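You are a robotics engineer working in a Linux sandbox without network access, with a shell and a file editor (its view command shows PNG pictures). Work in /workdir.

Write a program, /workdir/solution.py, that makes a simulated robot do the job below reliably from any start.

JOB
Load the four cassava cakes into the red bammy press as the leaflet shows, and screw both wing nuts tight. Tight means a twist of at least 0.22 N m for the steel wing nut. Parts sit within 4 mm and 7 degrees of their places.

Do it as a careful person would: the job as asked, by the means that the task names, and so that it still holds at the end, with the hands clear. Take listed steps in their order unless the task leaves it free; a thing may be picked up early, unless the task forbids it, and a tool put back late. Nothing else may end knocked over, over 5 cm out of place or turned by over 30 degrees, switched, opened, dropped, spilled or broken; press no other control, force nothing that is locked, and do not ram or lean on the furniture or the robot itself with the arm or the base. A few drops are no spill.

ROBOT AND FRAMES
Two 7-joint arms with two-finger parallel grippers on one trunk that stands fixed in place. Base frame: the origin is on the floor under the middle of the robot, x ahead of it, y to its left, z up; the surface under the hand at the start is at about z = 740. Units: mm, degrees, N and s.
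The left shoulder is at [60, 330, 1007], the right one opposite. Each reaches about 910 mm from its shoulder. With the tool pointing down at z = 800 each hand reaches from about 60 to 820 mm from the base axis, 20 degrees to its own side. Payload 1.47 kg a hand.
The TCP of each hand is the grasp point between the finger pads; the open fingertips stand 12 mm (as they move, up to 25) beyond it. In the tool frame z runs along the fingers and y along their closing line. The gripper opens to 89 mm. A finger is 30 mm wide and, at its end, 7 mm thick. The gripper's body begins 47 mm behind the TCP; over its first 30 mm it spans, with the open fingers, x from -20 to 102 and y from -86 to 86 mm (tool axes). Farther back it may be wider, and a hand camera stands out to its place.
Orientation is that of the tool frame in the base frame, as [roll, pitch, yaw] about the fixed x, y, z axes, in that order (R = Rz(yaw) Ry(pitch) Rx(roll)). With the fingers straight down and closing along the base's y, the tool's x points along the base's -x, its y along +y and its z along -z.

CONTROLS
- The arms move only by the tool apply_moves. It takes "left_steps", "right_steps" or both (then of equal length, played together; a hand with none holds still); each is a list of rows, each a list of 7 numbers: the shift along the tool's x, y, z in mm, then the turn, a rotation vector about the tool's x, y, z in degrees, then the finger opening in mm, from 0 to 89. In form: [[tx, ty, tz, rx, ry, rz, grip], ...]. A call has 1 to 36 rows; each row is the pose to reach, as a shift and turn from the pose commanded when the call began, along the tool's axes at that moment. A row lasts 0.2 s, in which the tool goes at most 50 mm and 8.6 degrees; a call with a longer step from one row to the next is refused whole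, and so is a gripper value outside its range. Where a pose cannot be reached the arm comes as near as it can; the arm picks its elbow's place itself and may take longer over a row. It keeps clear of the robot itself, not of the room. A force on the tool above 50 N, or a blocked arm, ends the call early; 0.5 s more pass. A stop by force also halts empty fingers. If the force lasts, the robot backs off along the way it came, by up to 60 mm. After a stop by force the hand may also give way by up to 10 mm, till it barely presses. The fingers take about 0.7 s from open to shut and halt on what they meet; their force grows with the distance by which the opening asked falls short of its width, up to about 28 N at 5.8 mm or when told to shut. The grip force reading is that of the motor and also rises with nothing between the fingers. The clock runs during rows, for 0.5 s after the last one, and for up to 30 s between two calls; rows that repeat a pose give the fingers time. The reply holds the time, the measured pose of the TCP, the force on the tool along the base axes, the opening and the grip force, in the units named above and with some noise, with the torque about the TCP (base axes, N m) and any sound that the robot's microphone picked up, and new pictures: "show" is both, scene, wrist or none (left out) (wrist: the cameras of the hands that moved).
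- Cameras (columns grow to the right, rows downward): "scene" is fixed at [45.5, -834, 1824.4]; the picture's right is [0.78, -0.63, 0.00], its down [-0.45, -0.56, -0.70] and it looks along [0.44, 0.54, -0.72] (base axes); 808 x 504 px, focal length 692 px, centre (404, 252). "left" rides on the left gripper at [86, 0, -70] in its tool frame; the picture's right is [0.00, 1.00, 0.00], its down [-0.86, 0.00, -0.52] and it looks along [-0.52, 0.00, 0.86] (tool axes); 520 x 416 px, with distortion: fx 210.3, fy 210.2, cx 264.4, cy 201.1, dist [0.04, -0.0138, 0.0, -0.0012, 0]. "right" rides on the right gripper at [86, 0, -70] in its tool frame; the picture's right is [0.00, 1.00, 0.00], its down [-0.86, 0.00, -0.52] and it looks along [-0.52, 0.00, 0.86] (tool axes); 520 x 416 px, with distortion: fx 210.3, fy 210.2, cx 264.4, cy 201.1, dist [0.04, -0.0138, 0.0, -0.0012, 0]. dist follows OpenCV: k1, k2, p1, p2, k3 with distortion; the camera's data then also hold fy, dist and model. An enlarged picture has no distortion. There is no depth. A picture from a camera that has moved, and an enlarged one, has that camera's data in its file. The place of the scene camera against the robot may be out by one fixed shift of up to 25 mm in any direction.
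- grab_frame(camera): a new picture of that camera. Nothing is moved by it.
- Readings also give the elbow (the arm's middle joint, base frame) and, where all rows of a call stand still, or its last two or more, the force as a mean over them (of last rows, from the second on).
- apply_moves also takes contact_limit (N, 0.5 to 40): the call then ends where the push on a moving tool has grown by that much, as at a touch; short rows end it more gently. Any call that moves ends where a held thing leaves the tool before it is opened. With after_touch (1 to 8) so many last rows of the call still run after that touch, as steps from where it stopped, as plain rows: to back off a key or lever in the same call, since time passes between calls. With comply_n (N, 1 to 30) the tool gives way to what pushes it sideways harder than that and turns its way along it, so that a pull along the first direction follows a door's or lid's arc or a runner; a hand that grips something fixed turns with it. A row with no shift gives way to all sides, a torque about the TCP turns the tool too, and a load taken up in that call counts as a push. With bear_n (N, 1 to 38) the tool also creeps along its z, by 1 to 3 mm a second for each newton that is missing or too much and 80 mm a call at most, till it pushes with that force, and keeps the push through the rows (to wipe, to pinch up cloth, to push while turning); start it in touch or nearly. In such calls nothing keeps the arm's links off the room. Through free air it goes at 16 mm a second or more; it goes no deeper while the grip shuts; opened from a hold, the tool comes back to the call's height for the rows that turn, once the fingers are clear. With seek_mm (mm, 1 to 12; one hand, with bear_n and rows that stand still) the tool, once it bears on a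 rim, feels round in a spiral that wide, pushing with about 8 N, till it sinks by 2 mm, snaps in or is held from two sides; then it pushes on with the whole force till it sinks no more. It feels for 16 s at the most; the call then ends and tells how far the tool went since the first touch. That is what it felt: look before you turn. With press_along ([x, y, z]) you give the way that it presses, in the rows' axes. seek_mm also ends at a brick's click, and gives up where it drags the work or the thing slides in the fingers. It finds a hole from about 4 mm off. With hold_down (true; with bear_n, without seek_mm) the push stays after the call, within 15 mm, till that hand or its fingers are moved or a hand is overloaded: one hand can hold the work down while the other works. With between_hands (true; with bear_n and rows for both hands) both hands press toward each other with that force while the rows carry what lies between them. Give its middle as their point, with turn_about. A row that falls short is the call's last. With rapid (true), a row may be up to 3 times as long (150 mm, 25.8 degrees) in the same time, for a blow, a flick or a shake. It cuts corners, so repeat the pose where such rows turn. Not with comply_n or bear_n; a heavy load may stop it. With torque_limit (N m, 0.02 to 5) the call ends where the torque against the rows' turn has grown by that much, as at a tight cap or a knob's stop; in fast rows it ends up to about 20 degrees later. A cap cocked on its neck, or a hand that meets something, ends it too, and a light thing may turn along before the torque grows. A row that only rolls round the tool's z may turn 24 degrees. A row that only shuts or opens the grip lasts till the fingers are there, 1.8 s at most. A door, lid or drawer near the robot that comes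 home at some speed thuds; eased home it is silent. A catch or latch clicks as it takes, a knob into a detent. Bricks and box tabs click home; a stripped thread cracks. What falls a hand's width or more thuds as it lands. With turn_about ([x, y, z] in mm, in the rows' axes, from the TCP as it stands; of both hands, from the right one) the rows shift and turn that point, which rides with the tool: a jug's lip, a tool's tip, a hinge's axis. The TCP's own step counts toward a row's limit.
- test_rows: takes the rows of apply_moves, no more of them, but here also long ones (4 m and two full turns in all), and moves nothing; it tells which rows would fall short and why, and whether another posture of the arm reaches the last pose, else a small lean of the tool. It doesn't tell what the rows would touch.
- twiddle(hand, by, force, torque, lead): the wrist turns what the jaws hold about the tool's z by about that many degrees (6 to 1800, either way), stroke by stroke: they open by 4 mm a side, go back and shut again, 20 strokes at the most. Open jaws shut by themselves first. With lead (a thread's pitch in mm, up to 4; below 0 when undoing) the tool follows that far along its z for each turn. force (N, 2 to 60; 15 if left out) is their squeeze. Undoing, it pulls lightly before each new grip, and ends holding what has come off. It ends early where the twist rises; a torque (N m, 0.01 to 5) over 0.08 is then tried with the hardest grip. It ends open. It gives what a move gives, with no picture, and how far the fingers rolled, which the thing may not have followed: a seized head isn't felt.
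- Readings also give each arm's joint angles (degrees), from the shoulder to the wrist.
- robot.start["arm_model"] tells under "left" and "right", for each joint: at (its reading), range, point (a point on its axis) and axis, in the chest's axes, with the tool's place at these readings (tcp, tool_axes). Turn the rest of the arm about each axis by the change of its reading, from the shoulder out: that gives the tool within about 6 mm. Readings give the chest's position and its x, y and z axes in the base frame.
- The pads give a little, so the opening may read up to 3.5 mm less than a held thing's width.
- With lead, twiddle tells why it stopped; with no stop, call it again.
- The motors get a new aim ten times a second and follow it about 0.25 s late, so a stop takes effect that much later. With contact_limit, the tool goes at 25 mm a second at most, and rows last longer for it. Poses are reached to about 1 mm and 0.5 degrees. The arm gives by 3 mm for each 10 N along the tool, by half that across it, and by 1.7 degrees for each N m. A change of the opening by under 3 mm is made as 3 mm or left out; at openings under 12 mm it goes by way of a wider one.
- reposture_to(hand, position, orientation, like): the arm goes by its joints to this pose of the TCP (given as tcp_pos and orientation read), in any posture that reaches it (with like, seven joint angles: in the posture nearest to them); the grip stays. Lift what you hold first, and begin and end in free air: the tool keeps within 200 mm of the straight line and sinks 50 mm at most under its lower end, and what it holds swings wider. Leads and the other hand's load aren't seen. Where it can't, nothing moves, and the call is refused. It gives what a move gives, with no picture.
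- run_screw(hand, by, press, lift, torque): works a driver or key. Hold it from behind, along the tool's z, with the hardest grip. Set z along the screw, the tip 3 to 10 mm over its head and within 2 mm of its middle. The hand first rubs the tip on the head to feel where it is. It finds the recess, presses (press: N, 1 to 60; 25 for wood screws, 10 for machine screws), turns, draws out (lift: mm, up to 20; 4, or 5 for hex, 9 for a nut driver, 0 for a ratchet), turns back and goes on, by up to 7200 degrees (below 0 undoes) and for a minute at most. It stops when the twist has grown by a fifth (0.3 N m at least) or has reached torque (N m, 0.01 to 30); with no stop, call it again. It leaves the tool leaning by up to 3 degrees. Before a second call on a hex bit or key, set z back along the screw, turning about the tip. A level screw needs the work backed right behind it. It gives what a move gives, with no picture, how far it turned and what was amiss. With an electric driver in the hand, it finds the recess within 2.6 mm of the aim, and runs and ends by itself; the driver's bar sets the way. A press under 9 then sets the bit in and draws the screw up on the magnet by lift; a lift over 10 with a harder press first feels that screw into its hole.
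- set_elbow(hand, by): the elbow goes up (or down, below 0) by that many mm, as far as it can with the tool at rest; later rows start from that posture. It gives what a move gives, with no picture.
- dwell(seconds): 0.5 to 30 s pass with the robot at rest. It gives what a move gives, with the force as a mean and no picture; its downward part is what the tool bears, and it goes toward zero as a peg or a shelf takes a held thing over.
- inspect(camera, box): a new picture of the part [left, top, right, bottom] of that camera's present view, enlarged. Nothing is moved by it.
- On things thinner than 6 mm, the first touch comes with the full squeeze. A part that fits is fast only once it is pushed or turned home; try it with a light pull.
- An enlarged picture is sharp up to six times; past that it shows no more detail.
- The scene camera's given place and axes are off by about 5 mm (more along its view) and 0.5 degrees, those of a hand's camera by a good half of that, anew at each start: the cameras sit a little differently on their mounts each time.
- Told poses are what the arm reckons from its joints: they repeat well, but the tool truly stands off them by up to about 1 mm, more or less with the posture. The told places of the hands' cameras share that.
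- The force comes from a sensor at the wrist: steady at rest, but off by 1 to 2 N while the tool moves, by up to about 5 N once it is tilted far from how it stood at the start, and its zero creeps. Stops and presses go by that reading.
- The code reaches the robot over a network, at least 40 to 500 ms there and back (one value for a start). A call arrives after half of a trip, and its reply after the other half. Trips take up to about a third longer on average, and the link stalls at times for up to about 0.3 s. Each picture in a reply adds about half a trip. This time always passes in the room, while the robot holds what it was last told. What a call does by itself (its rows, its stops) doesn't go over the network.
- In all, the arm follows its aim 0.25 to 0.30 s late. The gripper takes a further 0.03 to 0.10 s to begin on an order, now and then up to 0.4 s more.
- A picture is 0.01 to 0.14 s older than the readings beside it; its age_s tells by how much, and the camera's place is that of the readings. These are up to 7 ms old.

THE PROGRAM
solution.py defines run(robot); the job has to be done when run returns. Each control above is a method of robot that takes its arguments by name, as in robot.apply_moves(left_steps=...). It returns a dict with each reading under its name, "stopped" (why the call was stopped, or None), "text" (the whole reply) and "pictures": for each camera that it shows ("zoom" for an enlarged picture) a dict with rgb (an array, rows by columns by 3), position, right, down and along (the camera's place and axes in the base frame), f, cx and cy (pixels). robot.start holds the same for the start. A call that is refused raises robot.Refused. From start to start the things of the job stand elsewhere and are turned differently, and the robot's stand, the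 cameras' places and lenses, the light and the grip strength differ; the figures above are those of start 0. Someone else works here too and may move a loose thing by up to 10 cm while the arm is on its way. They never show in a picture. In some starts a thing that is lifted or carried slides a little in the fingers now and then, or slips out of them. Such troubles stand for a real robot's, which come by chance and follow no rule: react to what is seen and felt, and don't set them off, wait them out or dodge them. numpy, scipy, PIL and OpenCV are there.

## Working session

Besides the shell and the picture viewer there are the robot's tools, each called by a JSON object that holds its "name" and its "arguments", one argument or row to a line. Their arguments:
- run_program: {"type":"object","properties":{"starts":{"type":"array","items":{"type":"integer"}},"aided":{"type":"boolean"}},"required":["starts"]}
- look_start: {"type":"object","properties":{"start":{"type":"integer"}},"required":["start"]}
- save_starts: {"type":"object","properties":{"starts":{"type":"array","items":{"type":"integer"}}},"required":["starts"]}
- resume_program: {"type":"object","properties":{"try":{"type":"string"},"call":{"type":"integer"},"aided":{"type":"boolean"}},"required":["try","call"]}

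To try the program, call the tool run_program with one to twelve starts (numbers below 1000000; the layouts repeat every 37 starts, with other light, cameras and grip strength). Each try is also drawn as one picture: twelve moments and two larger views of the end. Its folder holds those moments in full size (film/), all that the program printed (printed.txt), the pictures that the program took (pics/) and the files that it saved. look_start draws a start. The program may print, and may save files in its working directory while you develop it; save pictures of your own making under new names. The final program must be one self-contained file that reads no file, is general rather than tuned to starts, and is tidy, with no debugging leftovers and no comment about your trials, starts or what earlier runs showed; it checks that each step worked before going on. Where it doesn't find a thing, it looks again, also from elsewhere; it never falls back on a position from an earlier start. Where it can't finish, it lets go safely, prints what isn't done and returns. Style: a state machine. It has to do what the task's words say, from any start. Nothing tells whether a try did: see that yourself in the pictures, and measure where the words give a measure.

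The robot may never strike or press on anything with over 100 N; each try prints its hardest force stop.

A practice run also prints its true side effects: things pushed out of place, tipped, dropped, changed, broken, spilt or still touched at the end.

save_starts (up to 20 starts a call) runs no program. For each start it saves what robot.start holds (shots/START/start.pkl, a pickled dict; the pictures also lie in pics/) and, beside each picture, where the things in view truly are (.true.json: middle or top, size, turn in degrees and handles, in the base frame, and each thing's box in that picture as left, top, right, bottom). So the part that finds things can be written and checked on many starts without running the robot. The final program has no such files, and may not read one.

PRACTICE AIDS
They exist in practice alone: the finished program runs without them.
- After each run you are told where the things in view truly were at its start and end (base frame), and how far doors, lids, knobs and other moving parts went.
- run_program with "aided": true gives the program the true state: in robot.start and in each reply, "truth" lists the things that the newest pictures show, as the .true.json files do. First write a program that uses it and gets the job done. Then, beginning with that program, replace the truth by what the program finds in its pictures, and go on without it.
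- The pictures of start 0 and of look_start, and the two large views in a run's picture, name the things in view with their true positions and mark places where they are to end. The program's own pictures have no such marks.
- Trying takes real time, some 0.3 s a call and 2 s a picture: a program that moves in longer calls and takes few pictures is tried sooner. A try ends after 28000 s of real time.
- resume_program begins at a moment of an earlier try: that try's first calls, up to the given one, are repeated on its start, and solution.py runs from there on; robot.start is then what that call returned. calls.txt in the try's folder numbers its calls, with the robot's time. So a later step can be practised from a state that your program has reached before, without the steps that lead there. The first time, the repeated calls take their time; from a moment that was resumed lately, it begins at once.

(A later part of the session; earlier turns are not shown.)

```bash
cd /workdir && cat src/f_plan.py
```

```text
# ---------------------------------------------------------------- planning

# Of an upright part: the height of the grip on it, the least height of the fingertips, its width.
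HOLD = {"ring": (24, 10, 51), "cake": (17, 9, 42), "plunger": (31, 17, 22), "bar": (11, 2, 34), "nut": (16.5, 4, 39.5)}
# How low the fingertips may go when a part is set in.
FINGER_FLOOR = {"ring": 769.0, "cake": 798.0, "plunger": 798.0, "bar": 823.0, "nut": 842.0}
TILTS = (0, 5, -5, 10, -10, 20, -20, 30, -30, 38, -38, 45, -45)
ALL_ROUND = np.arange(0.0, 360.0, 10.0)
HOVER = 70.0
# Grips on a lying nut: the closing line's angle to the wings, its cost, the steepest tilt.
NUT_HOLDS = [(0, 0, 45), (90, 60, 10)] + [(side * angle, cost, steepest) for side in (1, -1) for angle, cost, steepest
                                          in ((17, 30, 45), (33, 25, 45), (50, 90, 45), (70, 110, 30))]
LAST_RESORT = 300

# How the tool may lean when it puts a part down: forward or back, and to the side.
LEANINGS = np.array(list(product(np.arange(-58.0, 48, 5), (0, 8, -8, 16, -16, 24, -24))))
LEANING_AXES = turn(LEANINGS[:, 1:] * (1, 0, 0)) @ tool_axes(0.0, LEANINGS[:, 0])

Hold = namedtuple("Hold", "cost point across width lowest steepest shifts tilt_cost", defaults=[(0, 8, -8), 0.5])
Grip = namedtuple("Grip", "cost tool width")
Goal = namedtuple("Goal", "cost pose turns slot")
Move = namedtuple("Move", "cost hand part width opening pick place slot")


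def grip_pose(point, yaw, tilt, lowest, width):
    """The tool pose whose pads close on the point with their lowest corner at this height."""
    R = tool_axes(yaw, float(tilt))
    sine, cosine, height = abs(R[2, 0]), -R[2, 2], point[2] - lowest
    behind = max(min(5, 0.65 * height, height / (sine + cosine)), (height - PAD_HALF * sine) / cosine)
    aside = PAD_HALF - (height - behind * cosine) / sine if tilt else 0.0
    return Pose(point + (behind - fingertip(width)) * R[:, 2] + aside * np.sign(R[2, 0]) * R[:, 0], R)


def lowest_finger(tool, width):
    return tool([(x * PAD_HALF, y * (width / 2 + 9), fingertip(width)) for x in (1, -1) for y in (1, -1)])[:, 2].min()


def is_round(kind, pose):
    """Whether the part looks the same from all sides."""
    return kind not in ("nut", "bar") and pose.lean < 12


def holds(kind, pose):
    """Where the fingers can close on a part that lies at this pose."""
    if pose.lean < 25:
        height, lowest, width = HOLD[kind]
        if kind == "bar":
            return [Hold(x / 4, (side * x, 0, height), (0, -side, 0), width, lowest, 40, (0,))
                    for x in (30, 50, 70) for side in (1, -1)]
        across = (1, 0, 0) if kind == "nut" or is_round(kind, pose) else np.cross(UP, pose.R[2])
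        found = [Hold(0, (0, 0, height), across, width, lowest, 45)]
        if kind == "nut":
            found += [Hold(20 + abs(angle), (0, 0, 8), toward(90.0 + angle), 18, 2, 30) for angle in (0, 15, -15)]
        return found
    if kind != "nut":
        height, lowest, width = {"ring": (18, 12, 51), "cake": (11, 9, 42), "plunger": (33, 2, 22)}[kind]
        return [Hold(0, (0, 0, height), np.cross(UP, pose.R[2]), width, lowest, 45)]
    return nut_holds(pose)


def roll_of(pose):
    """To which side a lying nut has rolled onto a wing; 0 if its wings are level."""
    return int(np.sign(pose.R[2, 0]) * (abs(pose.R[2, 0]) > 0.19))


def nut_holds(pose):
    """Where the fingers can close on a nut that lies on its side, by their angle to its wings."""
    found, corners = [], SHAPES["nut"].corners * (1, 0, 1)
    foot, rolled = pose(SHAPES["nut"].corners)[:, 2].min(), roll_of(pose)
    for angle, cost, steepest in NUT_HOLDS:
        # A wing tip that lies on the table gives a finger no hold; the slanted edge under it does.
        cost += LAST_RESORT * (rolled != 0 and angle not in (-33 * rolled, 90))
        across = turn([0, angle, 0])[:, 0]
        span = corners @ across
        ends = np.array([corners[np.abs(span - end) < 0.3].mean(0) for end in (span.min(), span.max())])
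        heights = pose(ends)[:, 2] - foot
        low = heights.min() < 7
        point = ends.mean(0) - pose.R[2] * (heights.mean() - max(4.2, heights.min()))
        found.append(Hold(cost, point, across, np.ptp(span), 0.2 if low else 1.5, steepest,
                          (0, 5, -5) if abs(angle) < 45 else (0,), 2.5 if low else 0.9))
    return found


def grips(kind, pose):
    """Ways to hold a part, the cheapest first."""
    found, foot = [], pose(SHAPES[kind].corners)[:, 2].min()
    ways = (-90,) if kind == "bar" or is_round(kind, pose) else (-90, 90)
    for hold, way, tilt in product(holds(kind, pose), ways, TILTS):
        if abs(tilt) <= hold.steepest:
            yaw, cost = heading(pose.R @ hold.across) + way, hold.tilt_cost * abs(tilt)
            tool = grip_pose(pose(hold.point), yaw, tilt, foot + hold.lowest, hold.width)
            for shift in hold.shifts if abs(tilt) <= 10 else (0,):
                found.append(Grip(hold.cost + cost + 0.3 * shift ** 2,
                                  pose.inverse() @ tool.shifted(shift * toward(yaw)), hold.width))
    return sorted((grip for grip in found if kind != "bar" or sees_hole(pose @ grip.tool, pose)), key=lambda grip: grip.cost)


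def sees_hole(tool, bar):
    """Whether the hand's camera sees the bar out to beyond its nearer hole."""
    end = bar((np.sign(bar.local(tool.p)[0]) * (STUDS[1] + 14), 0, 18))
    there = (tool @ Pose(CAMERA_PLACE, CAMERA_AXES)).local(end)
    return there[2] > 0 and there[1] / there[2] * CAMERA_FOCAL + CAMERA_CENTRE[1] > 15


class Planner:
    """Chooses the hand, the grip and the goal for the next part."""

    def __init__(self, world, hands):
        self.world, self.hands = world, hands
        self.spoilt, self.known = [], {}

    def stances(self, hand, tool, pivot, turns, opening, without=None):
        """The tool pose turned round a pivot: what each turn costs (inf if it cannot be), and the poses."""
        key = (hand.name, np.r_[tool.p, pivot, 100 * tool.R.ravel(), len(turns), opening].round().tobytes())
            positions, axes = pivot + about_z(turns) @ (tool.p - pivot), about_z(turns) @ tool.R
            above = np.maximum(positions + 50 * UP, np.minimum(positions + 105 * UP, positions * (1, 1, 0) + 925 * UP))
            slack = np.minimum(hand.slack(positions, axes), hand.slack(above, axes))
            costs = np.where(slack > 0, 0.4 * np.maximum(0, 25 - slack), np.inf)
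            reached = np.flatnonzero(slack > 0)
            if len(reached):
                around, above = hand.gaps(positions[reached], axes[reached], opening, without)
                costs[reached] += np.sqrt((np.maximum(0, 8 - around) ** 2).sum(1))
                costs[reached[(around.min(1) < 1.2) | (above.min(1) < 0.5)]] = np.inf
            for pose in self.spoilt:
                costs += 40 * ((flat_norm(positions - pose.p) < 25) & (angle_between(axes[..., 0], pose.R[:, 0]) < 28))
            self.known[key] = costs, positions, axes

    def best_move(self, part, pose, goals):
        """The cheapest move of a part that lies at this pose to one of goals(grip)."""
        best = None
        turns = ALL_ROUND if is_round(part.kind, pose) else np.zeros(1)
        key = np.r_[pose.p, pose.R.ravel()].tobytes()
            self.known[key] = grips(part.kind, pose)
        for grip in self.known[key]:
            if best and grip.cost + 15 > best.cost:
                break
            targets = goals(grip)
            for hand in self.hands if targets else ():
                for gap, cost in ((7, 0), (4, 15)):
                    picks = self.stances(hand, pose @ grip.tool, pose.p, turns, grip.width + 2 * gap, part)
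                    if np.isfinite(picks[0]).any():
                        break
                else:
                    continue
                twists = hand.twist_of(*picks[1:])
                starts = grip.cost + cost + picks[0] + 0.02 * np.abs(twists - hand.twist)
                for goal in targets:
                    places = self.stances(hand, goal.pose @ grip.tool, goal.pose.p, goal.turns, grip.width + 8, part)
                    totals = (starts[:, None] + goal.cost + places[0]
                              + 0.05 * np.abs(twists[:, None] - hand.twist_of(*places[1:])))
                    i, j = np.unravel_index(totals.argmin(), totals.shape)
                    if totals[i, j] < (best.cost if best else np.inf):
                        best = Move(totals[i, j], hand, part, grip.width, grip.width + 2 * gap,
                                    Pose(picks[1][i], picks[2][i]), Pose(places[1][j], places[2][j]), goal.slot)
        return best

    def slot_goal(self, kind, slot, grip):
        pose = self.world.slot_pose(kind, slot)
        lift = max(0.0, FINGER_FLOOR[kind] - lowest_finger(pose @ grip.tool, grip.width))
        steep = angle_between(grip.tool.axis, -UP) > 31 and kind != "bar"
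        return Goal(np.inf if steep else 0, pose.raised(lift), np.array([0.0, 180.0]) if kind == "bar" else ALL_ROUND, slot)

    def table_goal(self, part, R, spot, grip, turns=ALL_ROUND, cost=0.0):
        pose = part.shape.resting(R, spot, self.world.floor(spot))
        lift = max(0.0, self.world.floor(spot) + 1.5 - lowest_finger(pose @ grip.tool, grip.width))
        return Goal(cost + 3 * lift, pose.raised(lift), turns, None)

    def spots(self, part, near):
        """Open places on the table, the best first."""
        grid = disc(480, 30) + self.world.press.p + 12 * UP
        grid = grid[self.world.on_table(grid, 70) & (grid[:, 0] > 340) & (grid[:, 0] < self.world.press.p[0] + 120)]
        room = self.world.distance(grid, 110, part)
        reach = np.min([flat_norm(grid - hand.shoulder) for hand in self.hands], axis=0)
        costs = (0.4 * (110 - room) + 0.03 * (flat_norm(grid - near) + flat_norm(grid - self.world.press.p))
                 + 0.1 * np.maximum(0, np.abs(reach - 500) - 80))
        chosen = []
        for index in np.argsort(costs):
            if room[index] > part.shape.size + 12 and all(flat_distance(grid[index], s) > 70 for _, s in chosen):
                chosen.append((costs[index], grid[index]))
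        return chosen[:20]

    def standing_goals(self, part, grip, spots):
        """Ways to put a part down so nearly upright that it settles on its foot."""
        axes = LEANING_AXES @ grip.tool.R.T
        rests = angle_between(axes[..., 2], UP)
        costs = 0.8 * rests + 2 * np.maximum(0, rests - 28) + 0.5 * np.abs(LEANINGS[:, 1])
        return [self.table_goal(part, axes[index], spot, grip, cost=cost + costs[index])
                for index in costs.argsort()[:4] if rests[index] < 37 for cost, spot in spots]

    def onward(self, part, pose, spots):
        """The move that sets an upright part in, or that stands a fallen one up."""
        def goals(grip):
            if pose.lean < 25:
                return [self.slot_goal(part.kind, slot, grip) for slot in self.world.free_slots(part.kind)]
            return self.standing_goals(part, grip, spots)

        return self.best_move(part, pose, goals)

    def replan(self, move, held, to_slot):
        """A new goal for a part that has shifted in the fingers, or that would not go in."""
        self.known = {}
        hand, part, grip = move.hand, move.part, Grip(0, held.inverse(), move.width)
        pose = hand.pose @ held
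        spots = self.spots(part, pose.p)[:6]
        choices = ([self.slot_goal(part.kind, move.slot, grip)] if to_slot else [],
                   self.standing_goals(part, grip, spots),
                   [self.table_goal(part, pose.R, spot, grip, cost=cost) for cost, spot in spots])
        for goals in choices:
            moves = []
            for goal in goals:
                costs, positions, axes = self.stances(hand, goal.pose @ grip.tool, goal.pose.p, goal.turns, move.width + 8)
                costs = costs + goal.cost + 0.1 * np.abs(hand.twist_of(positions, axes) - hand.twist)
                best = costs.argmin()
                moves.append(move._replace(cost=costs[best], place=Pose(positions[best], axes[best]), slot=goal.slot))
            if any(np.isfinite(option.cost) for option in moves):
                return min(moves, key=lambda option: option.cost)
        return None

    def upright_stance(self, tool, turns, opening, without=None):
        """The hand that best takes this tool pose, turned round its own axis, and the turned pose."""
        self.known, options = {}, []
        for hand in self.hands:
            costs, positions, axes = self.stances(hand, tool, tool.p, turns, opening, without)
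            costs = (costs + 0.1 * np.abs(hand.twist_of(positions, axes) - 180 - 30 * hand.side)
                     + 0.02 * flat_distance(tool.p, hand.pose.p))
            options.append((costs.min(), hand, Pose(positions[costs.argmin()], axes[costs.argmin()])))
        cost, hand, pose = min(options, key=lambda option: option[0])
        if not np.isfinite(cost):
            raise Trouble("neither hand can stand upright there")
        return hand, pose

    def detour(self, part):
        """A move to another place on the table from which the part can go on."""
        fallback, attitudes = None, [part.pose]
        if part.kind == "nut" and not part.upright and not roll_of(part.pose):
            # On its hub alone a nut rolls away; tipped onto both wings it lies still.
            attitudes.insert(0, stood_up(part.pose, FALLEN["nut"][-1][0]))
        spots = [spot for _, spot in self.spots(part, part.middle)
                 if not part.upright or flat_distance(spot, part.middle) > 40]
        for attitude, spot in product(attitudes, spots[:20 if part.upright else 4]):
            moves = []
            for angle in [0.0] if part.upright else np.arange(0.0, 360.0, 30.0):
                R, turns = about_z(angle) @ attitude.R, ALL_ROUND if part.upright else np.zeros(1)
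                move = self.best_move(part, part.pose, lambda grip: [self.table_goal(part, R, spot, grip, turns)])
                after = move and self.onward(part, part.shape.resting(move.place.R @ move.pick.R.T @ part.pose.R, spot), [(0, spot)])
                fallback = fallback or move
                if after:
                    moves.append(move._replace(cost=move.cost + 0.3 * after.cost))
            if moves:
                return min(moves, key=lambda move: move.cost)
        return fallback

    def roundabout(self, part):
        """A move over the table for a part that cannot go straight into the press."""
        move = None if part.upright else self.onward(part, part.pose, self.spots(part, part.middle)[:5])
        if move and move.cost < LAST_RESORT:
            return move
        return min(filter(None, (move, self.detour(part))), key=lambda move: move.cost, default=None)

    def plan(self, kind):
        """The next move that brings a part of this kind nearer to its place, if there is one."""
        self.known = {}
        parts, slots = self.world.loose(kind), self.world.free_slots(kind)
        moves = [[self.best_move(part, part.pose, lambda grip: [self.slot_goal(kind, slot, grip)])
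                  if part.upright else None for slot in slots] for part in parts]
        costs = np.array([[move.cost if move else 500 for move in row] for row in moves])
        chosen = [moves[i][j] for i, j in zip(*linear_sum_assignment(costs)) if moves[i][j]]
        if chosen:
            return min(chosen, key=lambda move: move.cost + 0.02 * flat_distance(move.pick.p, move.hand.pose.p))
        for way in (self.roundabout, self.make_room):
            for part in parts:
                move = way(part)
                if move:
                    return move
        return None

    def make_room(self, part):
        """A move that takes a neighbour away from a part that no grip fits."""
        def gap(other):
            return part.shape.distance(part.pose.local(other.middle[None]), 999)[0] - other.shape.size

        for other in sorted((other for other in self.world.loose() if other is not part), key=gap)[:4]:
            if other.kind != "bar" and gap(other) < 60:
                far = [spot for _, spot in self.spots(other, other.middle)
                       if flat_distance(spot, part.middle) > part.shape.size + 120]
                move = self.best_move(other, other.pose, lambda grip: [
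                    self.table_goal(other, other.pose.R, spot, grip) for spot in far[:5]])
                if move:
                    return move
        return None
```

```bash
cd /workdir && sed -n 1,250p src/g_job.py
```

```text
# ---------------------------------------------------------------- the job

# Places on the table over which the hands look, and the halves of the picture that they enlarge.
SURVEY = {"left": ((470, 260), (770, 220)), "right": ((480, -130), (780, -170), (720, -540), (460, -520))}
SURVEY_TWISTS = ((18.0, 25.0), (310.0, 320.0), (50.0, 65.0), (160.0, 180.0, 200.0))
TILES = ((10, 15, 270, 223), (250, 15, 510, 223))
ANY_TWIST = np.arange(40.0, 321.0, 20.0)

CAKE_OPENING = 37.0
# How far over its seat a part's foot may stop and still be in.
SEATING = {"ring": 3.0, "cake": 3.5, "plunger": 5.0, "bar": 4.0, "nut": 1.8}
# A nut is turned by its hub; it may slip by the backlash before the pads meet its wings.
HUB, NUT_OPENING, BACKLASH = 18.0, 52.0, 24.0
BAR_TOP = FOOT["bar"] + 18
# The twist (N m) at which the nuts are left, and the most that is used to draw a high bar home.
TIGHT, TIGHTEST = 0.5, 0.8
# The job is given up after so many steps in which no part has gone in.
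PATIENCE = 70


class Job:
    """The state machine: each state does one step and gives the name of the next."""

    def __init__(self, robot):
        self.robot, self.world, readings = robot, World(), dict(robot.start)
        self.hands = [Hand(robot, name, readings, self.world) for name in ("right", "left")]
        self.planner = Planner(self.world, self.hands)
        self.hand, self.move, self.held = self.hands[0], None, None
        self.focus, self.lost, self.wedged = None, None, None
        self.surveys, self.steps, self.misses, self.nudges = 0, 0, 0, 0
        self.run_down, self.tight, self.torque, self.reviewed = set(), set(), TIGHT, False

    def run(self, state="survey"):
        while state:
            stage(self, state)  #dev
            self.steps += 1
            try:
                state = getattr(self, state)() if self.steps < PATIENCE + 20 * (self.held is not None) else None
            except (Trouble, self.robot.Refused) as trouble:
                print(f"Step '{state}' did not work out: {trouble}")
                note("TROUBLE", trouble)  #dev
                self.misses += 1
                state = "recover" if state != "recover" else "choose" if self.held is None else "let_go"
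        self.finish()

    def use(self, hand):
        """Gives this hand the table to itself."""
        for other in self.hands:
            if other is not hand:
                other.park()
        if hand.winding > (60 if hand is self.hand and self.surveys else 20):
            hand.park()
        self.hand = hand

    def seat(self, part):
        """Books a part as being in its place."""
        self.world.parts = [other for other in self.world.parts
                            if other.slot is not None or np.linalg.norm(other.middle - part.middle) > 15] + [part]
        self.steps, self.nudges, self.planner.spoilt = 0, 0, []

    # Finding

    def survey(self):
        """Looks over the whole table, and measures the cameras on the press the first time."""
        views, twists = [], SURVEY_TWISTS[self.surveys % len(SURVEY_TWISTS)]
        self.steps += 12
        for hand in reversed(self.hands):
            self.use(hand)
            for point in SURVEY[hand.name]:
                pose = hand.viewpoint(np.array([*point, TABLE]), 420, twists, 10)
                if pose:
                    hand.travel(pose, 89)
                    views += [(hand, hand.view(tile)) for tile in TILES]
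        self.surveys += 1
        if not all(hand.calibrated for hand in self.hands):
            self.world.find_fixtures([view for _, view in views])
            if "press" not in self.world.fixtures:
                return "survey"
            self.world.find_bar([view for _, view in views])
            for hand in self.hands:
                if not hand.calibrated:
                    self.use(hand)
                    hand.calibrate(0.7 if any(other.calibrated for other in self.hands) else 8)
                    note("calibrated", hand.name, hand.calibrated, hand.correction, self.world.press.p)  #dev
        views = [view.correct(hand.correction) for hand, view in views]
        self.world.find_fixtures(views)
        self.world.find_bar(views)
        for view in views:
            self.world.observe(view)
        for view, kind in product(views, self.world.missing()):
            if kind != "bar":
                self.world.find_small_things(view, kind)
        note("missing", self.world.missing(), " ".join(f"{p.kind[0]}{p.middle[:2].round().astype(int)}{round(p.pose.lean)}" for p in self.world.loose()))  #dev
        return "choose"

    def search(self):
        """Looks round the place where a part was lost, from up to three sides."""
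        kind, twists = self.lost, ANY_TWIST
        for distance, radius in ((400, 330),) * 2 if kind == "bar" else ((230, 125), (330, 190), (230, 125)):
            options = [(hand, hand.viewpoint(self.focus, distance, twists))
                       for hand in sorted(self.hands, key=lambda hand: hand is not self.hand)]
            hand, pose = next((option for option in options if option[1]), (None, None))
            if hand is None:
                continue
            self.use(hand)
            hand.travel(pose, 89)
            twists = twists[np.abs(twists - hand.twist) > 50]
            view = hand.look(self.focus, radius)
            draw(view, SHAPES["press"], self.world.press)  #dev
            for slot in self.world.free_slots(kind) if kind == self.next_kind() else ():
                part = self.world.in_slot(view, kind, slot)
                if part:
                    self.seat(part)
                elif kind == "cake" and self.world.filled(view, slot) and self.nudges < 4:
                    self.wedged = slot
                    return "nudge"
            if kind == "bar":
                self.world.find_bar([view])
            self.world.observe(view)
            if kind != "bar":
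                self.world.find_small_things(view, kind)
            note("missing", self.world.missing())  #dev
            if kind not in self.world.missing() or not len(twists):
                break
        return "choose"

    def next_kind(self):
        return next((kind for kind in COUNT if self.world.free_slots(kind)), None)

    def choose(self):
        kind = self.next_kind()
        if kind is None:
            return "screw"
        self.move = self.planner.plan(kind) if self.world.loose(kind) else None
        if self.move is None:
            return "survey"
        self.misses = 0
        note("move", self.move.part.kind, self.move.hand.name, self.move.slot, round(self.move.cost), self.move.part.middle, round(self.move.part.pose.lean), "tilt", round(180 - self.move.pick.lean), round(180 - self.move.place.lean))  #dev
        return "fetch"

    # Moving a part

    def fetch(self):
        """Looks at the part from close by, and takes it."""
        move, hand, part = self.move, self.move.hand, self.move.part
        self.focus, self.lost = part.middle, part.kind
        if is_round(part.kind, part.pose):
            part.pose = Pose(part.pose.p, about_z(heading(move.pick.R[:, 1]) - 90))
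        self.planner.spoilt.append(move.pick)
        self.use(hand)
        if part.kind == "bar" and move.slot is not None:
            self.sight_studs()
        hand.travel(move.pick.raised(HOVER), move.opening)
        before, part.sharpness = part.pose, 0.0
        view = hand.look(part.middle, 180 if part.kind == "bar" else 95)
        self.world.observe(view)
        draw(view, part.shape, part.pose)  #dev
        if part.last_view is not view:
            note("pick shift [0 0 0] False")  #dev
            self.world.parts = [other for other in self.world.parts if other is not part]
            return "search" if part.kind in self.world.missing() else "choose"
        change = turn_vector(part.pose.R @ before.R.T)
        pick = move.pick.turned(about_z(change[2]), self.focus).shifted(part.middle - self.focus)
        pick = pick.raised(np.clip(move.pick.p[2] - pick.p[2], -2, 2))
        around, above = hand.gaps(pick.p[None], pick.R[None], move.opening, part)
        note("pick shift", pick.p - move.pick.p, change.round(), "gap", round(around.min(), 1))  #dev
        if around.min() < 0 or above.min() < -0.5 or flat_norm(change) > 12 or abs(change[2]) > 15:
            return "choose"
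        hand.go_straight(pick.raised(42))
        hand.settle(pick.raised(42), 0.7)
        if hand.lower(pick, 6, 4) > 2:
            raise Trouble(f"the fingers met something on their way to the {part.kind}")
        hand.set_opening(CAKE_OPENING if part.kind == "cake" else move.width - 9, rows=3)
        self.world.parts.remove(part)
        if part.kind != "cake" and not -6 < hand.read("opening") - move.width < 3:
            raise Trouble(f"the fingers missed the {part.kind}")
        across = hand.pose.R[:, 1]
        self.held = hand.pose.inverse() @ part.pose.shifted(across * dot(hand.pose.p - pick.p, across))
        return "carry"

    def sight_studs(self):
        """Measures the studs from where the hand is going to hold the bar, which will hide them."""
        hand, press, shifts = self.hand, self.world.press, []
        hand.travel(self.move.place.raised(50), 89)
        studs = sorted((press((x, 0, STUD_TOP - TABLE)) for x in STUDS), key=lambda stud: flat_distance(stud, hand.pose.p))
        for stud in studs:
            view = hand.look(stud - 25 * UP, 40)
            screens = self.world.screens(stud, but=[SHAPES["press"]])
            fit = view.locate(SHAPES["stud"], [Pose(stud)], 3, (3, 3, 0.01, 0.01, 0.01, 0.01), screens)
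            note("stud", round(fit.quality, 2), fit.count, fit.pose.p - stud)  #dev
            draw(view, SHAPES["stud"], fit.pose, screens)  #dev
            if fit.quality < 0.5:
                break
            shifts.append(fit.pose.p - stud)
        if shifts:
            along = studs[1] - studs[0]
            angle = wrap(heading(along + shifts[-1] - shifts[0]) - heading(along))
            self.world.fixtures["press"] = press.turned(about_z(angle), studs[0]).shifted(shifts[0] * (1, 1, 0))

    def carry(self):
        move, part = self.move, self.move.part
        foot = (move.place @ self.held).p[2]
        above = 50 if move.slot is None else RIM[part.kind] + 26 - foot
        self.hand.travel(move.place.raised(above), load=self.held(skin(part.shape.solids, 12)))
        return "set_down" if move.slot is None else "set_in"

    def measure_held(self):
        """Finds how the part sits in the fingers; gives the picture (None if unclear) and whether it has shifted."""
        hand, kind = self.hand, self.move.part.kind
        if not hand.gripping:
            raise Trouble(f"the {kind} has left the fingers")
        tool, shape = hand.pose, SHAPES["squeezed cake" if kind == "cake" and self.move.width > 30 else kind]
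        expected, freedom = tool @ self.held, (3, 0.7, 3, 1.5, 6, 0.1 if kind == "cake" else 2)
        if kind == "bar":
            view = hand.look(expected((np.sign(expected.local(tool.p)[0]) * 125, 0, 0)), 80)
        else:
            view = hand.look(expected(shape.middle) - 14 * UP, 56)
        fit = view.fit(shape, expected, freedom, frame=tool.R, reaches=(2.5, 1.6, 1.0, 0.7))
        if fit.quality < 0.8:
            rolls = (-20, -10, 0, 10, 20) if kind == "nut" else (0,)
            poses = [(expected @ Pose(np.zeros(3), about_z(roll))).turned(turn(pitch * tool.R[:, 1]), tool.p).raised(-drop)
                     for roll, pitch, drop in product(rolls, range(-24, 25, 6), np.arange(-3, 13, 1.5))]
            fit = max(fit, view.locate(shape, poses, 3, freedom, frame=tool.R), key=lambda fit: fit.quality)
        note("held", round(fit.quality, 2), fit.count, tool.local(fit.pose.p) - self.held.p, "lean", round(fit.pose.lean, 1))  #dev
        draw(view, shape, fit.pose)  #dev
        if fit.quality < FAIR_FIT or not looks_like(view, kind, fit.pose):
            return None, False
        self.held = tool.inverse() @ fit.pose
        return view, angle_between(fit.pose.axis, expected.axis) > 6

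    def measure_seat(self, view):
        """Where the held part is to sit, as this picture shows its seat, its ring or its stud."""
        kind, slot = self.move.part.kind, self.move.slot
        screens = [(SHAPES[kind], self.hand.pose @ self.held)]
        if kind in ("cake", "plunger"):
            self.world.sight_ring(view, slot, screens)
        seat = self.world.slot_pose(kind, slot)
        if kind not in ("ring", "nut"):
            return seat
        shape, start = SHAPES["seat" if kind == "ring" else "stud"], Pose([*seat.p[:2], RIM[kind]])
        screens += [(part.shape, part.pose) for part in self.world.parts if part.slot is not None]
        fit = view.locate(shape, [start], 5, (3, 3, 0.8, 0.01, 0.01, 0.01), screens)
        note("target", round(fit.quality, 2), fit.count, fit.pose.p - start.p)  #dev
        draw(view, shape, fit.pose, screens, True)  #dev
        return seat.shifted(fit.pose.p - start.p) if fit.quality > FAIR_FIT else seat

    def change_goal(self, to_slot):
        move = self.planner.replan(self.move, self.held, to_slot)
        note("new goal", move and (move.slot, move.place.p, round(180 - move.place.lean)))  #dev
        self.move = move or self.move
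```

```bash
cd /workdir && sed -n 251,470p src/g_job.py
```

```text
        return "carry"

    def set_in(self):
        """Lines the part up with its place by one picture of both, and lowers it gently."""
        hand, move, kind = self.hand, self.move, self.move.part.kind
        view, shifted = self.measure_held()
        if shifted or view is None:
            return self.change_goal(shifted)
        seat = self.measure_seat(view)
        held = stood_up(hand.pose @ self.held)
        yaw = wrap(2 * (heading(seat.R[:, 0]) - heading(held.R[:, 0]))) / 2 if kind == "bar" else 0.0
        place = Pose(seat.p, about_z(yaw) @ held.R) @ self.held.inverse()
        entry = place.raised(RIM[kind] + 3 - FOOT[kind])
        hand.go_straight(entry, 6)
        hand.settle(entry)
        lift = max(0.0, FINGER_FLOOR[kind] - lowest_finger(place, move.width))
        force, step = (2.5, 0.7) if kind == "cake" else (4, 0.7 if kind == "nut" else 1.5)
        hand.lower(place.raised(lift or -2), force, step)
        note("lowered: off", hand.pose.p - place.raised(lift).p, "lift", round(lift, 1))  #dev
        if kind == "bar" and hand.pose.p[2] - place.p[2] < SEATING[kind]:
            hand.wiggle()
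            hand.lower(place.raised(-2), force, step)
            note("wiggled: off", hand.pose.p - place.p)  #dev
        if kind != "cake" and hand.pose.p[2] - place.p[2] - lift > SEATING[kind]:
            hand.seek(4)
            note("sought: off", hand.pose.p - place.raised(lift).p)  #dev
        if hand.pose.p[2] - place.p[2] - lift > SEATING[kind]:
            raise Trouble(f"the {kind} does not go in")
        return "release"

    def set_down(self):
        """Puts the part on the table, to be taken again in a better way."""
        hand, move, part = self.hand, self.move, self.move.part
        view, shifted = self.measure_held()
        if shifted or view is None:
            return self.change_goal(False) if shifted else "let_go"
        held = move.place @ self.held
        floor = self.world.floor(held.p)
        height = min(held(part.shape.corners)[:, 2].min(), lowest_finger(move.place, move.width) - 1.5) - floor
        hand.go_straight(move.place.raised(7 - height), 12)
        left = hand.lower(move.place.raised(-0.5 - height), 3, 1.0)
        note("set down: left", round(left, 1))  #dev
        held = hand.pose @ self.held
        pose = part.shape.resting(stood_up(held).R if held.lean < 42 else held.R, held(part.shape.middle), floor)
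        self.world.parts.append(Part(part.kind, pose))
        return "release"

    def let_go(self):
        """Lowers a part that it cannot see, or can take nowhere, onto whatever is under it."""
        hand = self.hand
        self.move = self.move._replace(slot=None)
        hand.lower(hand.pose.raised(TABLE + 2 - lowest_finger(hand.pose, self.move.width)), 3, 3)
        return "release"

    def release(self):
        hand = self.hand
        self.focus = (hand.pose @ self.held)(self.move.part.shape.middle)
        hand.set_opening(self.move.width + 8)
        self.held, start = None, hand.pose
        hand.go(straight(start, start.raised(12), 4) + straight(start.raised(12), start.raised(60), 16))
        return "check"

    def check(self):
        """Looks whether the part has stayed where it was let go."""
        kind, slot = self.move.part.kind, self.move.slot
        if slot is None:
            self.world.observe(self.hand.look(self.focus, 95))
            return "search" if kind in self.world.missing() else "choose"
        seat = self.world.slot_pose(kind, slot)
        view = self.hand.look(seat(SHAPES[kind].middle), 200 if kind == "bar" else 50)
        part = self.world.in_slot(view, kind, slot)
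        if part:
            self.seat(part)
            return "choose"
        if kind == "cake" and self.world.filled(view, slot):
            self.wedged = slot
            return "nudge"
        return "search"

    def nudge(self):
        """Presses a cake that is wedged in its ring down flat, lightly, with the shut fingers."""
        seat = self.world.slot_pose("cake", self.wedged)
        flat = Pose([*seat.p[:2], FOOT["plunger"] + fingertip(0)], tool_axes(0.0, 0.0))
        hand, tool = self.planner.upright_stance(flat.raised(30), ALL_ROUND, 20)
        self.nudges += 1
        self.use(hand)
        hand.travel(tool, 0)
        hand.settle(tool)
        left = hand.lower(tool.raised(-31), min(3 + self.nudges, 5.5), 0.7)
        note("nudged: left", round(left, 1))  #dev
        hand.go_straight(tool.raised(25), 12)
        hand.set_opening(70)
        part = self.world.in_slot(hand.look(seat.p + 15 * UP, 50), "cake", self.wedged)
        if part:
            self.seat(part)
            return "choose"
        self.focus, self.lost = seat.p, "cake"
        return "search"

    def recover(self):
        """Draws back; tries again with a part that is still in the fingers, or else looks for it."""
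        hand = self.hand
        if self.held is not None and hand.gripping:
            hand.follow(straight(hand.pose, hand.pose.raised(np.clip(940 - hand.pose.p[2], 1, 32)), 6))
            if self.misses > 4:
                return "let_go"
            return self.change_goal(False) if self.misses >= 2 else "carry"
        if self.held is not None:
            self.focus, self.held = (hand.pose @ self.held).p * (1, 1, 0) + PLATE_TOP * UP, None
        if hand.asked < 80:
            hand.set_opening(max(hand.asked, hand.read("opening")) + 12)
        hand.follow(straight(hand.pose, hand.pose.raised(np.clip(940 - hand.pose.p[2], 10, HOVER)), 10))
        return "search" if self.lost in self.world.missing() else "choose"

    # Screwing

    def measure_nut(self, slot):
        """Finds how a nut is turned and how far down its stud it has come."""
        nut = self.world.seated("nut")[slot]
        view = self.hand.look(nut.middle, 40)
        poses = [Pose(nut.pose.p, about_z(angle)).raised(rise) for angle in range(0, 180, 10) for rise in (-4, 0, 4)]
        fit = view.locate(nut.shape, poses, 2, (1.5, 1.5, 3, 2, 2, 20))
        note("nut", slot, round(fit.quality, 2), fit.count, fit.pose.p, round(heading(fit.pose.R[:, 0])), "lean", round(fit.pose.lean, 1))  #dev
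        draw(view, nut.shape, fit.pose)  #dev
        if fit.quality < FAIR_FIT:
            self.world.parts.remove(nut)
            self.focus, self.lost = nut.middle, "nut"
            raise Trouble("the nut is not on its stud")
        nut.pose = stood_up(fit.pose)
        return nut.pose.p[2]

    def over_nut(self, nut):
        """The hand, and its pose, whose pads close on the nut's hub with the wings between them."""
        tool = Pose(nut.pose.p + (5 + fingertip(HUB)) * UP, tool_axes(heading(nut.pose.R[:, 0]), 0.0))
        return self.planner.upright_stance(tool, np.array([0.0, 180.0]), NUT_OPENING, nut)

    def turn_nut(self, slot, lowest, step, torque):
        """Screws a nut down to the lowest height by half turns; gives the angle if it gets tight before."""
        nut = self.world.seated("nut")[slot]
        hand, tool = self.over_nut(nut)
        self.use(hand)
        hand.travel(tool.raised(45), NUT_OPENING)
        wanted = (self.measure_nut(slot) - lowest) / THREAD_PITCH * 360
        tool = min((Pose(nut.pose.p + (5 + fingertip(HUB)) * UP, tool_axes(heading(nut.pose.R[:, 0]) + half, 0.0))
                    for half in (0, 180)), key=lambda pose: pose.gap(hand.pose)[1])
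        hand.go_straight(tool.raised(24), 10)
        hand.settle(tool.raised(24), 0.7)
        if hand.lower(tool, 5, 3) > 2:
            raise Trouble("the fingers met something on their way to the nut")
        turned, tight = 0.0, False
        while not tight and turned < wanted - 10:
            if turned:
                hand.roll(-180, 22.5, torque)
                hand.settle(Pose(tool.p - THREAD_PITCH * turned / 360 * UP, hand.pose.R), 0.9)
            hand.set_opening(HUB - 9)
            if not -4 < hand.read("opening") - HUB < 8:
                raise Trouble("the fingers missed the nut")
            before = hand.twist
            tight = hand.roll(np.clip(100 + hand.side * (before - 180), 15, wanted - turned + 5), step, torque)
            turned += abs(hand.twist - before) + 0.1
            hand.set_opening(NUT_OPENING)
        note("turned", round(turned), "of", round(wanted), tight)  #dev
        nut.pose = nut.pose.raised(-THREAD_PITCH * turned / 360)
        hand.go_straight(hand.pose.raised(45), 10)
        self.measure_nut(slot)
        return turned if tight else None

    def screw(self):
        """Runs both nuts down until they are nearly on the bar, so that it stays level."""
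        for slot in sorted(set(self.world.seated("nut")) - self.run_down, reverse=self.hand.side > 0):
            self.turn_nut(slot, BAR_TOP + 0.5, 22.5, 0.7 * TIGHT)
            self.run_down.add(slot)
        return "tighten"

    def tighten(self):
        """Tightens the nuts in turn, until neither gives any more and the bar is home."""
        nuts = self.world.seated("nut")
        slot = min(set(nuts) - self.tight, key=lambda slot: flat_distance(nuts[slot].middle, self.hand.pose.p))
        self.steps += 3
        turned = self.turn_nut(slot, BAR_TOP - 4, 5, self.torque)
        if turned is None or nuts[slot].pose.p[2] > BAR_TOP + 4:
            raise Trouble("the nut has not come tight on the bar")
        self.tight = {slot} | (self.tight if turned < BACKLASH + 25 else set())
        if len(self.tight) < len(nuts):
            return "tighten"
        if np.mean([nut.pose.p[2] for nut in nuts.values()]) > BAR_TOP + 0.5 and self.torque < TIGHTEST:
            self.tight, self.torque = set(), TIGHTEST
            return "tighten"
        return "review"

    def review(self):
        """Draws back to where the hand's camera sees the whole press, and checks the bar."""
        hand, middle = self.hands[0], self.world.slot_pose("bar", 0).p
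        self.use(hand)
        hand.travel(hand.viewpoint(middle, 350, np.arange(230.0, 311, 20)) or hand.parking, 89)
        self.reviewed = self.world.in_slot(hand.look(middle, 200), "bar", 0) is not None
        return None

    def finish(self):
        """Tells what is not done, and in that case takes the hands out of the way."""
        undone = [f"{kind} {slot + 1} is not in its place" for kind in COUNT for slot in self.world.free_slots(kind)]
        undone += [f"nut {slot + 1} is not tight" for slot in range(COUNT["nut"]) if slot not in self.tight]
        if not undone:
            print("The press is loaded and both nuts are tight" + ("." if self.reviewed else "; the last look was unclear."))
            return
        print("Not done: " + "; ".join(undone) + ".")
        for hand in self.hands:
            try:
                hand.set_opening(max(hand.asked, hand.read("opening") + 10))
                hand.park()
            except (Trouble, self.robot.Refused) as trouble:
                print(f"The {hand.name} arm stays where it is: {trouble}")


def run(robot):
    Job(robot).run()
```

```bash
cd /workdir && cat dev/harness.py && cat dev/sm.sh dev/lg.sh dev/ed.py dev/tr.py && cat dev/lib.py
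```

```text
"""dev only: wraps the robot, logs calls, exposes truth"""
import glob,time,pickle,sys,traceback,os,io
import numpy as np, cv2
np.set_printoptions(precision=2,suppress=True,linewidth=220)
SPY=[None]
def sources(ns,upto='z'):
    for f in sorted(glob.glob('/workdir/src/*.py')):
        if f.split('/')[-1][0]<=upto: exec(compile(open(f).read(),f,'exec'),ns)
def note(*a):
    if SPY[0]: SPY[0].log('#',*a)
LAST=[None]
def draw(v,shape,pose,screens=(),again=False):
    if not SPY[0]: return
    im=LAST[0] if again and LAST[0] is not None else v.rgb.copy(); LAST[0]=im
    P,_=v.visible(shape,pose,screens)
    for u in v.project(pose(P)): cv2.circle(im,(int(u[0]*16),int(u[1]*16)),20,(0,255,255) if again else (0,255,0),-1,cv2.LINE_AA,4)
    os.makedirs('dbg',exist_ok=True); cv2.imwrite(f'dbg/{SPY[0].n:03d}.jpg',im[...,::-1])
NS={}
class P(pickle.Pickler):
    def persistent_id(s,o):
        if isinstance(o,Spy): return ('robot',)
        if isinstance(o,type) and NS.get(o.__name__) is o: return ('cls',o.__name__)
        if isinstance(o,NS['View']): return ('none',)
        if isinstance(o,NS['Shape']):
            for k,v in NS['SHAPES'].items():
                if v is o: return ('shape',k)
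        if isinstance(o,dict) and 'rgb' in o: return ('none',)
class U(pickle.Unpickler):
    def persistent_load(s,i):
        return {'robot':lambda:SPY[0],'cls':lambda:NS[i[1]],'none':lambda:None,'shape':lambda:NS['SHAPES'][i[1]]}[i[0]]()
def stage(job,state):
    s=SPY[0]; s.log('==',state,f'real {time.time()-s.t0:.0f}')
    job.planner.known={}
    os.makedirs('st',exist_ok=True)
    with open(f'st/{s.n:03d}_{state}.pkl','wb') as f: P(f).dump(job)
def restore(path):
    job=U(open(path,'rb')).load(); n,state=os.path.basename(path)[:-4].split('_',1)
    if SPY[0]: SPY[0].n=int(n)
    return job,state
class Spy:
    def __init__(s,robot):
        s._r=robot; s.start=robot.start; s.Refused=robot.Refused; s.n=0; s.f=open('log.txt','w',buffering=1); s.seen=[]; s.t0=time.time(); s.real=0; SPY[0]=s
    def log(s,*a): print(f'[{s.n}]',*a,file=s.f)
    def __getattr__(s,name):
        fn=getattr(s._r,name)
        def call(**kw):
            t=time.time()
            try: r=fn(**kw)
            except s.Refused as e: s.log('REFUSED',name,e); raise
            s.real+=time.time()-t; s.n+=1
            h='left' if ('left_steps' in kw or kw.get('hand')=='left' or kw.get('camera')=='left') else 'right'
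            if 'truth' in r: s.seen=r['truth']
            o={k:v for k,v in kw.items() if not k.endswith('_steps') and k not in('hand','camera','position','orientation','like','press_along')}
            if name=='inspect':
                s.log(h[0],'inspect',kw['box'])
                if s.seen:
                    with open('truth.txt','a') as f: print(s.n,[(t['name'].split()[-1],t['centre'],t['yaw'],t['tilt']) for t in s.seen],file=f)
                return r
            n=len(kw.get(h+'_steps',[])); g=kw[h+'_steps'][-1][6] if n else ''
            if h+'_tcp_pos' in r:
                s.log(h[0],name[:5],n,o or '',f"t{r['clock']:.0f}",r[h+'_tcp_pos'],r[h+'_orientation'],'F',r[h+'_force'],'op',g and round(g,1),r[h+'_opening'],r[h+'_gripper_force'],'q',[round(a) for a in r[h+'_joint angles']],(r.get('stopped') or '')[:150], *(['SOUND',r[k]] for k in r if 'sound' in k))
            if name in('twiddle','run_screw') or 'seek_mm' in kw: s.log('   ',{k:v for k,v in r.items() if not k.startswith(('left','right','chest','pictures','text','truth'))},'T',r[h+'_torque'])
            return r
        return call
#!/bin/bash
# compact summary: moves, troubles, odd values
for d in /workdir/runs/$1*; do echo "== $d"; python - $d <<'P'
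import sys,re
L=open(sys.argv[1]+'/log.txt').read().splitlines(); out=[]
for l in L:
    m=re.match(r'\[(\d+)\] (.*)',l)
    if not m: continue
    n,t=m.groups(); w=t.split()
    if t.startswith('# move'): out.append(f"\n{n} {w[2]} {w[3][0]}{w[4][0]} c{w[5]} "+re.sub(r'\.\d*|\s+(?=\s)','',t[t.index('['):t.index(']')+1]).replace('[ ','[')+' '+' '.join(t[t.index(']')+1:].split()).replace('tilt ','t'))
    elif t.startswith('# held'): 
        v=[float(x) for x in t[t.index('[')+1:t.index(']')].split()]
        if float(w[2])<0.7 or max(map(abs,v))>3 or float(w[-1])>3: out.append(f"held@{n}:{w[2]},{[round(x) for x in v]},{w[-1]}")
    elif t.startswith('# target'):
        v=[float(x) for x in t[t.index('[')+1:t.index(']')].split()]
        if float(w[2])<0.6 or max(map(abs,v))>2: out.append(f"tgt@{n}:{w[2]},{[round(x,1) for x in v]}")
    elif t.startswith('# in slot'):
        if float(w[5])<0.75 or (w[3]=='cake' and float(w[5])<0.87): out.append(f"slot@{n}:{w[3]}{w[4]},{w[5]}")
    elif t.startswith('# pick shift'):
        v=[float(x) for x in t[t.index('[')+1:t.index(']')].split()]
        if max(map(abs,v))>3 or 'False' in t: out.append(f"pick@{n}:{[round(x) for x in v]}{'False' if 'False' in t else ''}")
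    elif t.startswith('# lowered') or t.startswith('# sought'):
        v=[float(x) for x in t[t.index('[')+1:t.index(']')].split()]
        if v[2]>1.5 or 'sought' in t: out.append(f"{w[1]}@{n}{[round(x,1) for x in v]}")
    elif t.startswith('# missing'): out.append(f"\n{n} "+t[2:t.index(']')+1])
    elif t.startswith('# nut'): 
        if float(w[3])<0.75: out.append(f"nutq@{n}:{w[3]}")
    elif t.startswith('# turned'): out.append(f"turn@{n}:{w[2]}/{w[4]}{w[5][0]}")
    elif t.startswith('# calibrated'):
        if w[3]!='True': out.append(t)
    elif t.startswith(('# stud','# wiggled','# TROUBLE','REFUSED','# new goal','# nudged','# set down','# LIMIT')): out.append(f"@{n} {t.lstrip('# ')[:110]};")
    elif t.startswith('==') and w[1] in('search','nudge','review'): out.append(f"{w[1].upper()}@{n}")
    if 'SOUND' in t: out.append(f"@{n} "+t[t.index('SOUND'):][:80])
    if ' repos ' in t: out.append('untangle')
print(' '.join(out))
P
done
#!/bin/bash
# notes-only view of a log: lg.sh run [from]
f=/workdir/runs/$1*/log.txt
grep -E '^\[[0-9]+\] (#|REF|   )|stopped|SOUND|repos' $f | awk -v n=${2:-0} '{k=substr($1,2,length($1)-2)+0} k>=n' | sed -E 's/stopped in row ([0-9]+) \((left|right) hand\): the force on the tool changed.*/TOUCH r\1/' | cut -c1-${3:-200}
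import glob
def sub(p,*pairs):
    p=glob.glob('/workdir/src/'+p+'*.py')[0] if len(p)==1 else p
    s=open(p).read()
    for a,b in zip(pairs[::2],pairs[1::2]):
        assert a in s,(p,a[:80])
        s=s.replace(a,b)
    open(p,'w').write(s)
def between(p,a,b,new):
    p=glob.glob('/workdir/src/'+p+'*.py')[0]
    s=open(p).read(); i=s.index(a); j=s.index(b,i) if b else len(s)
    open(p,'w').write(s[:i]+new+s[j:])
# tr.py RUN n [n...] : true parts at these inspect calls
import sys,glob
R=glob.glob('/workdir/runs/'+sys.argv[1]+'*')[0]
T={int(l.split()[0]):eval(l.split(' ',1)[1]) for l in open(R+'/truth.txt')}
kinds=[a for a in sys.argv[2:] if not a.isdigit()]
for n in [int(a) for a in sys.argv[2:] if a.isdigit()]:
    k=min(T,key=lambda k:(abs(k-n),k))
    print(k,' '.join(f"{a[0]}({c[0]:.0f},{c[1]:.0f},{c[2]:.0f}"+(f" t{t}" if t else '')+")" for a,c,y,t in sorted(T[k]) if (a in kinds if kinds else a not in('leaflet',))))
import glob,json,pickle,sys,time
import numpy as np
from PIL import Image
np.set_printoptions(precision=2,suppress=True,linewidth=200)
for _f in sorted(glob.glob('/workdir/src/*.py')): exec(compile(open(_f).read(),_f,'exec'))
sys.path.insert(0,'/workdir/dev')
from mont import mont
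def load(path):
    path=path[:-4] if path.endswith('.png') else path
    d=json.load(open(path+'.json')); d['rgb']=np.array(Image.open(path+'.png').convert('RGB')); return d
def overlay(v,shape,pose,im=None,col=(0,255,0),k=1,screens=()):
    im=cv2.resize(v.rgb,None,fx=k,fy=k,interpolation=cv2.INTER_CUBIC) if im is None else im
    P,_=v.visible(shape,pose,screens)
    for u in (v.project(pose(P))+.5)*k-.5: cv2.circle(im,(int(u[0]*16),int(u[1]*16)),14,col,-1,cv2.LINE_AA,4)
    return im
import harness; harness.NS=globals()
def zooms(R):
    ns=[int(l[1:l.index(']')]) for l in open(R+'/log.txt') if ' inspect ' in l]
    return dict(zip(ns[::-1],sorted(glob.glob(R+'/pics/*_zoom.png'),key=lambda f:int(os.path.basename(f).split('_')[0]))[::-1]))
def state_before(R,n):
    fs=[f for f in sorted(glob.glob(R+'/st/*.pkl'),key=os.path.getmtime) if int(os.path.basename(f).split('_')[0])<n]
    return harness.restore(fs[-1])[0]
def viewof(R,n,job=None):
    job=job or state_before(R,n); pic=load(zooms(R)[n]); pose=None
    import re
    name=None
    for l in open(R+'/log.txt'):
        k=int(l[1:l.index(']')])
        if k==n and ' inspect ' in l: name=l.split()[1]
    for l in open(R+'/log.txt'):
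        k=int(l[1:l.index(']')])
        m=re.match(r'\[\d+\] '+name+r' .* t\d+ (\[.*?\]) (\[.*?\]) F .* op \S* (\S+) ',l)
        if m and k<n: pose=Pose(eval(m[1]),Rotation.from_euler('xyz',eval(m[2]),degrees=True).as_matrix()); op=float(m[3])
    h=[h for h in job.hands if h.name[0]==name][0]
    v=View(pic,h.correction,[(Shape(finger_solids(op)+PALM),pose)]); v.tool=pose; v.opening=op
    return v
import os
class Stop(Exception): pass
IMS=[]
def note(*a): print('   ',*a)
def draw(v,shape,pose,screens=(),again=False):
    im=overlay(v,shape,pose,IMS.pop() if again and IMS else None,(0,255,255) if again else (0,255,0),1,screens); IMS.append(im)
def readings_at(R,n):
    import re
    out={}
    for l in open(R+'/log.txt'):
        m=re.match(r'\[(\d+)\] ([lr]) .* t\d+ (\[.*?\]) (\[.*?\]) F .* op \S* (\S+) (\S+) q (\[.*?\])',l)
        if m and int(m[1])<n:
            h='left' if m[2]=='l' else 'right'
            out.update({h+'_tcp_pos':eval(m[3]),h+'_orientation':eval(m[4]),h+'_opening':float(m[5]),h+'_gripper_force':float(m[6]),h+'_joint angles':eval(m[7])})
    return out
def mock(R,n):
    """the job as it was before inspect call n; inspect gives the saved pictures, a move raises Stop"""
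    job=state_before(R,n); Z=zooms(R); k=[n]
    class Rb:
        Refused=KeyError
        def inspect(s,**kw):
            if k[0] not in Z: raise Stop()
            k[0]+=1; return {'pictures':{'zoom':load(Z[k[0]-1])}}
        def apply_moves(s,**kw): raise Stop()
    job.robot=Rb()
    for h in job.hands: h.robot=job.robot
    job.hands[0].readings.update(readings_at(R,n))
    return job
def calls(R,pat):
    import re
    return [int(l[1:l.index(']')]) for l in open(R+'/log.txt') if re.search(pat,l)]
def sheet(name,cols=4,w=400):
    ims=[cv2.resize(i,(w,w*4//5),interpolation=cv2.INTER_AREA) for i in IMS]
    while len(ims)%cols: ims.append(ims[0]*0)
    Image.fromarray(np.vstack([np.hstack(ims[i:i+cols]) for i in range(0,len(ims),cols)])).save('/workdir/view/'+name+'.png')
def job_from_log(R,n):
    """a stand-in job (no st/ files): corrections and press from the log, parts from truth.txt"""
    import re,types
    w=World(); hands=[]
    for l in open(R+'/log.txt'):
        m=re.match(r'\[\d+\] # calibrated (\w+) \w+ \[(.*?)\] \[(.*?)\]',l)
        if m: hands.append(types.SimpleNamespace(name=m[1],correction=np.array(m[2].split(),float))); p=np.array(m[3].split(),float)
    w.fixtures['press']=Pose(p,about_z(90.)); w.fixtures['leaflet']=Pose(p+(203,0,0),about_z(-90.))
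    T={int(l.split()[0]):eval(l.split(' ',1)[1]) for l in open(R+'/truth.txt')}
    for k in sorted(T):
        if k>n: break
        for a,c,y,t in T[k]:
            if a=='tray': w.fixtures['tray']=Pose([c[0],c[1],740],about_z(y))
            elif a in COUNT and a!='nut' and all(flat_distance(q.middle,c)>5 for q in w.parts): w.parts.append(Part(a,SHAPES[a].resting(about_z(y if a=='bar' else 0.),c,744 if a=='cake' else 740),9))
    return types.SimpleNamespace(world=w,hands=hands)
```

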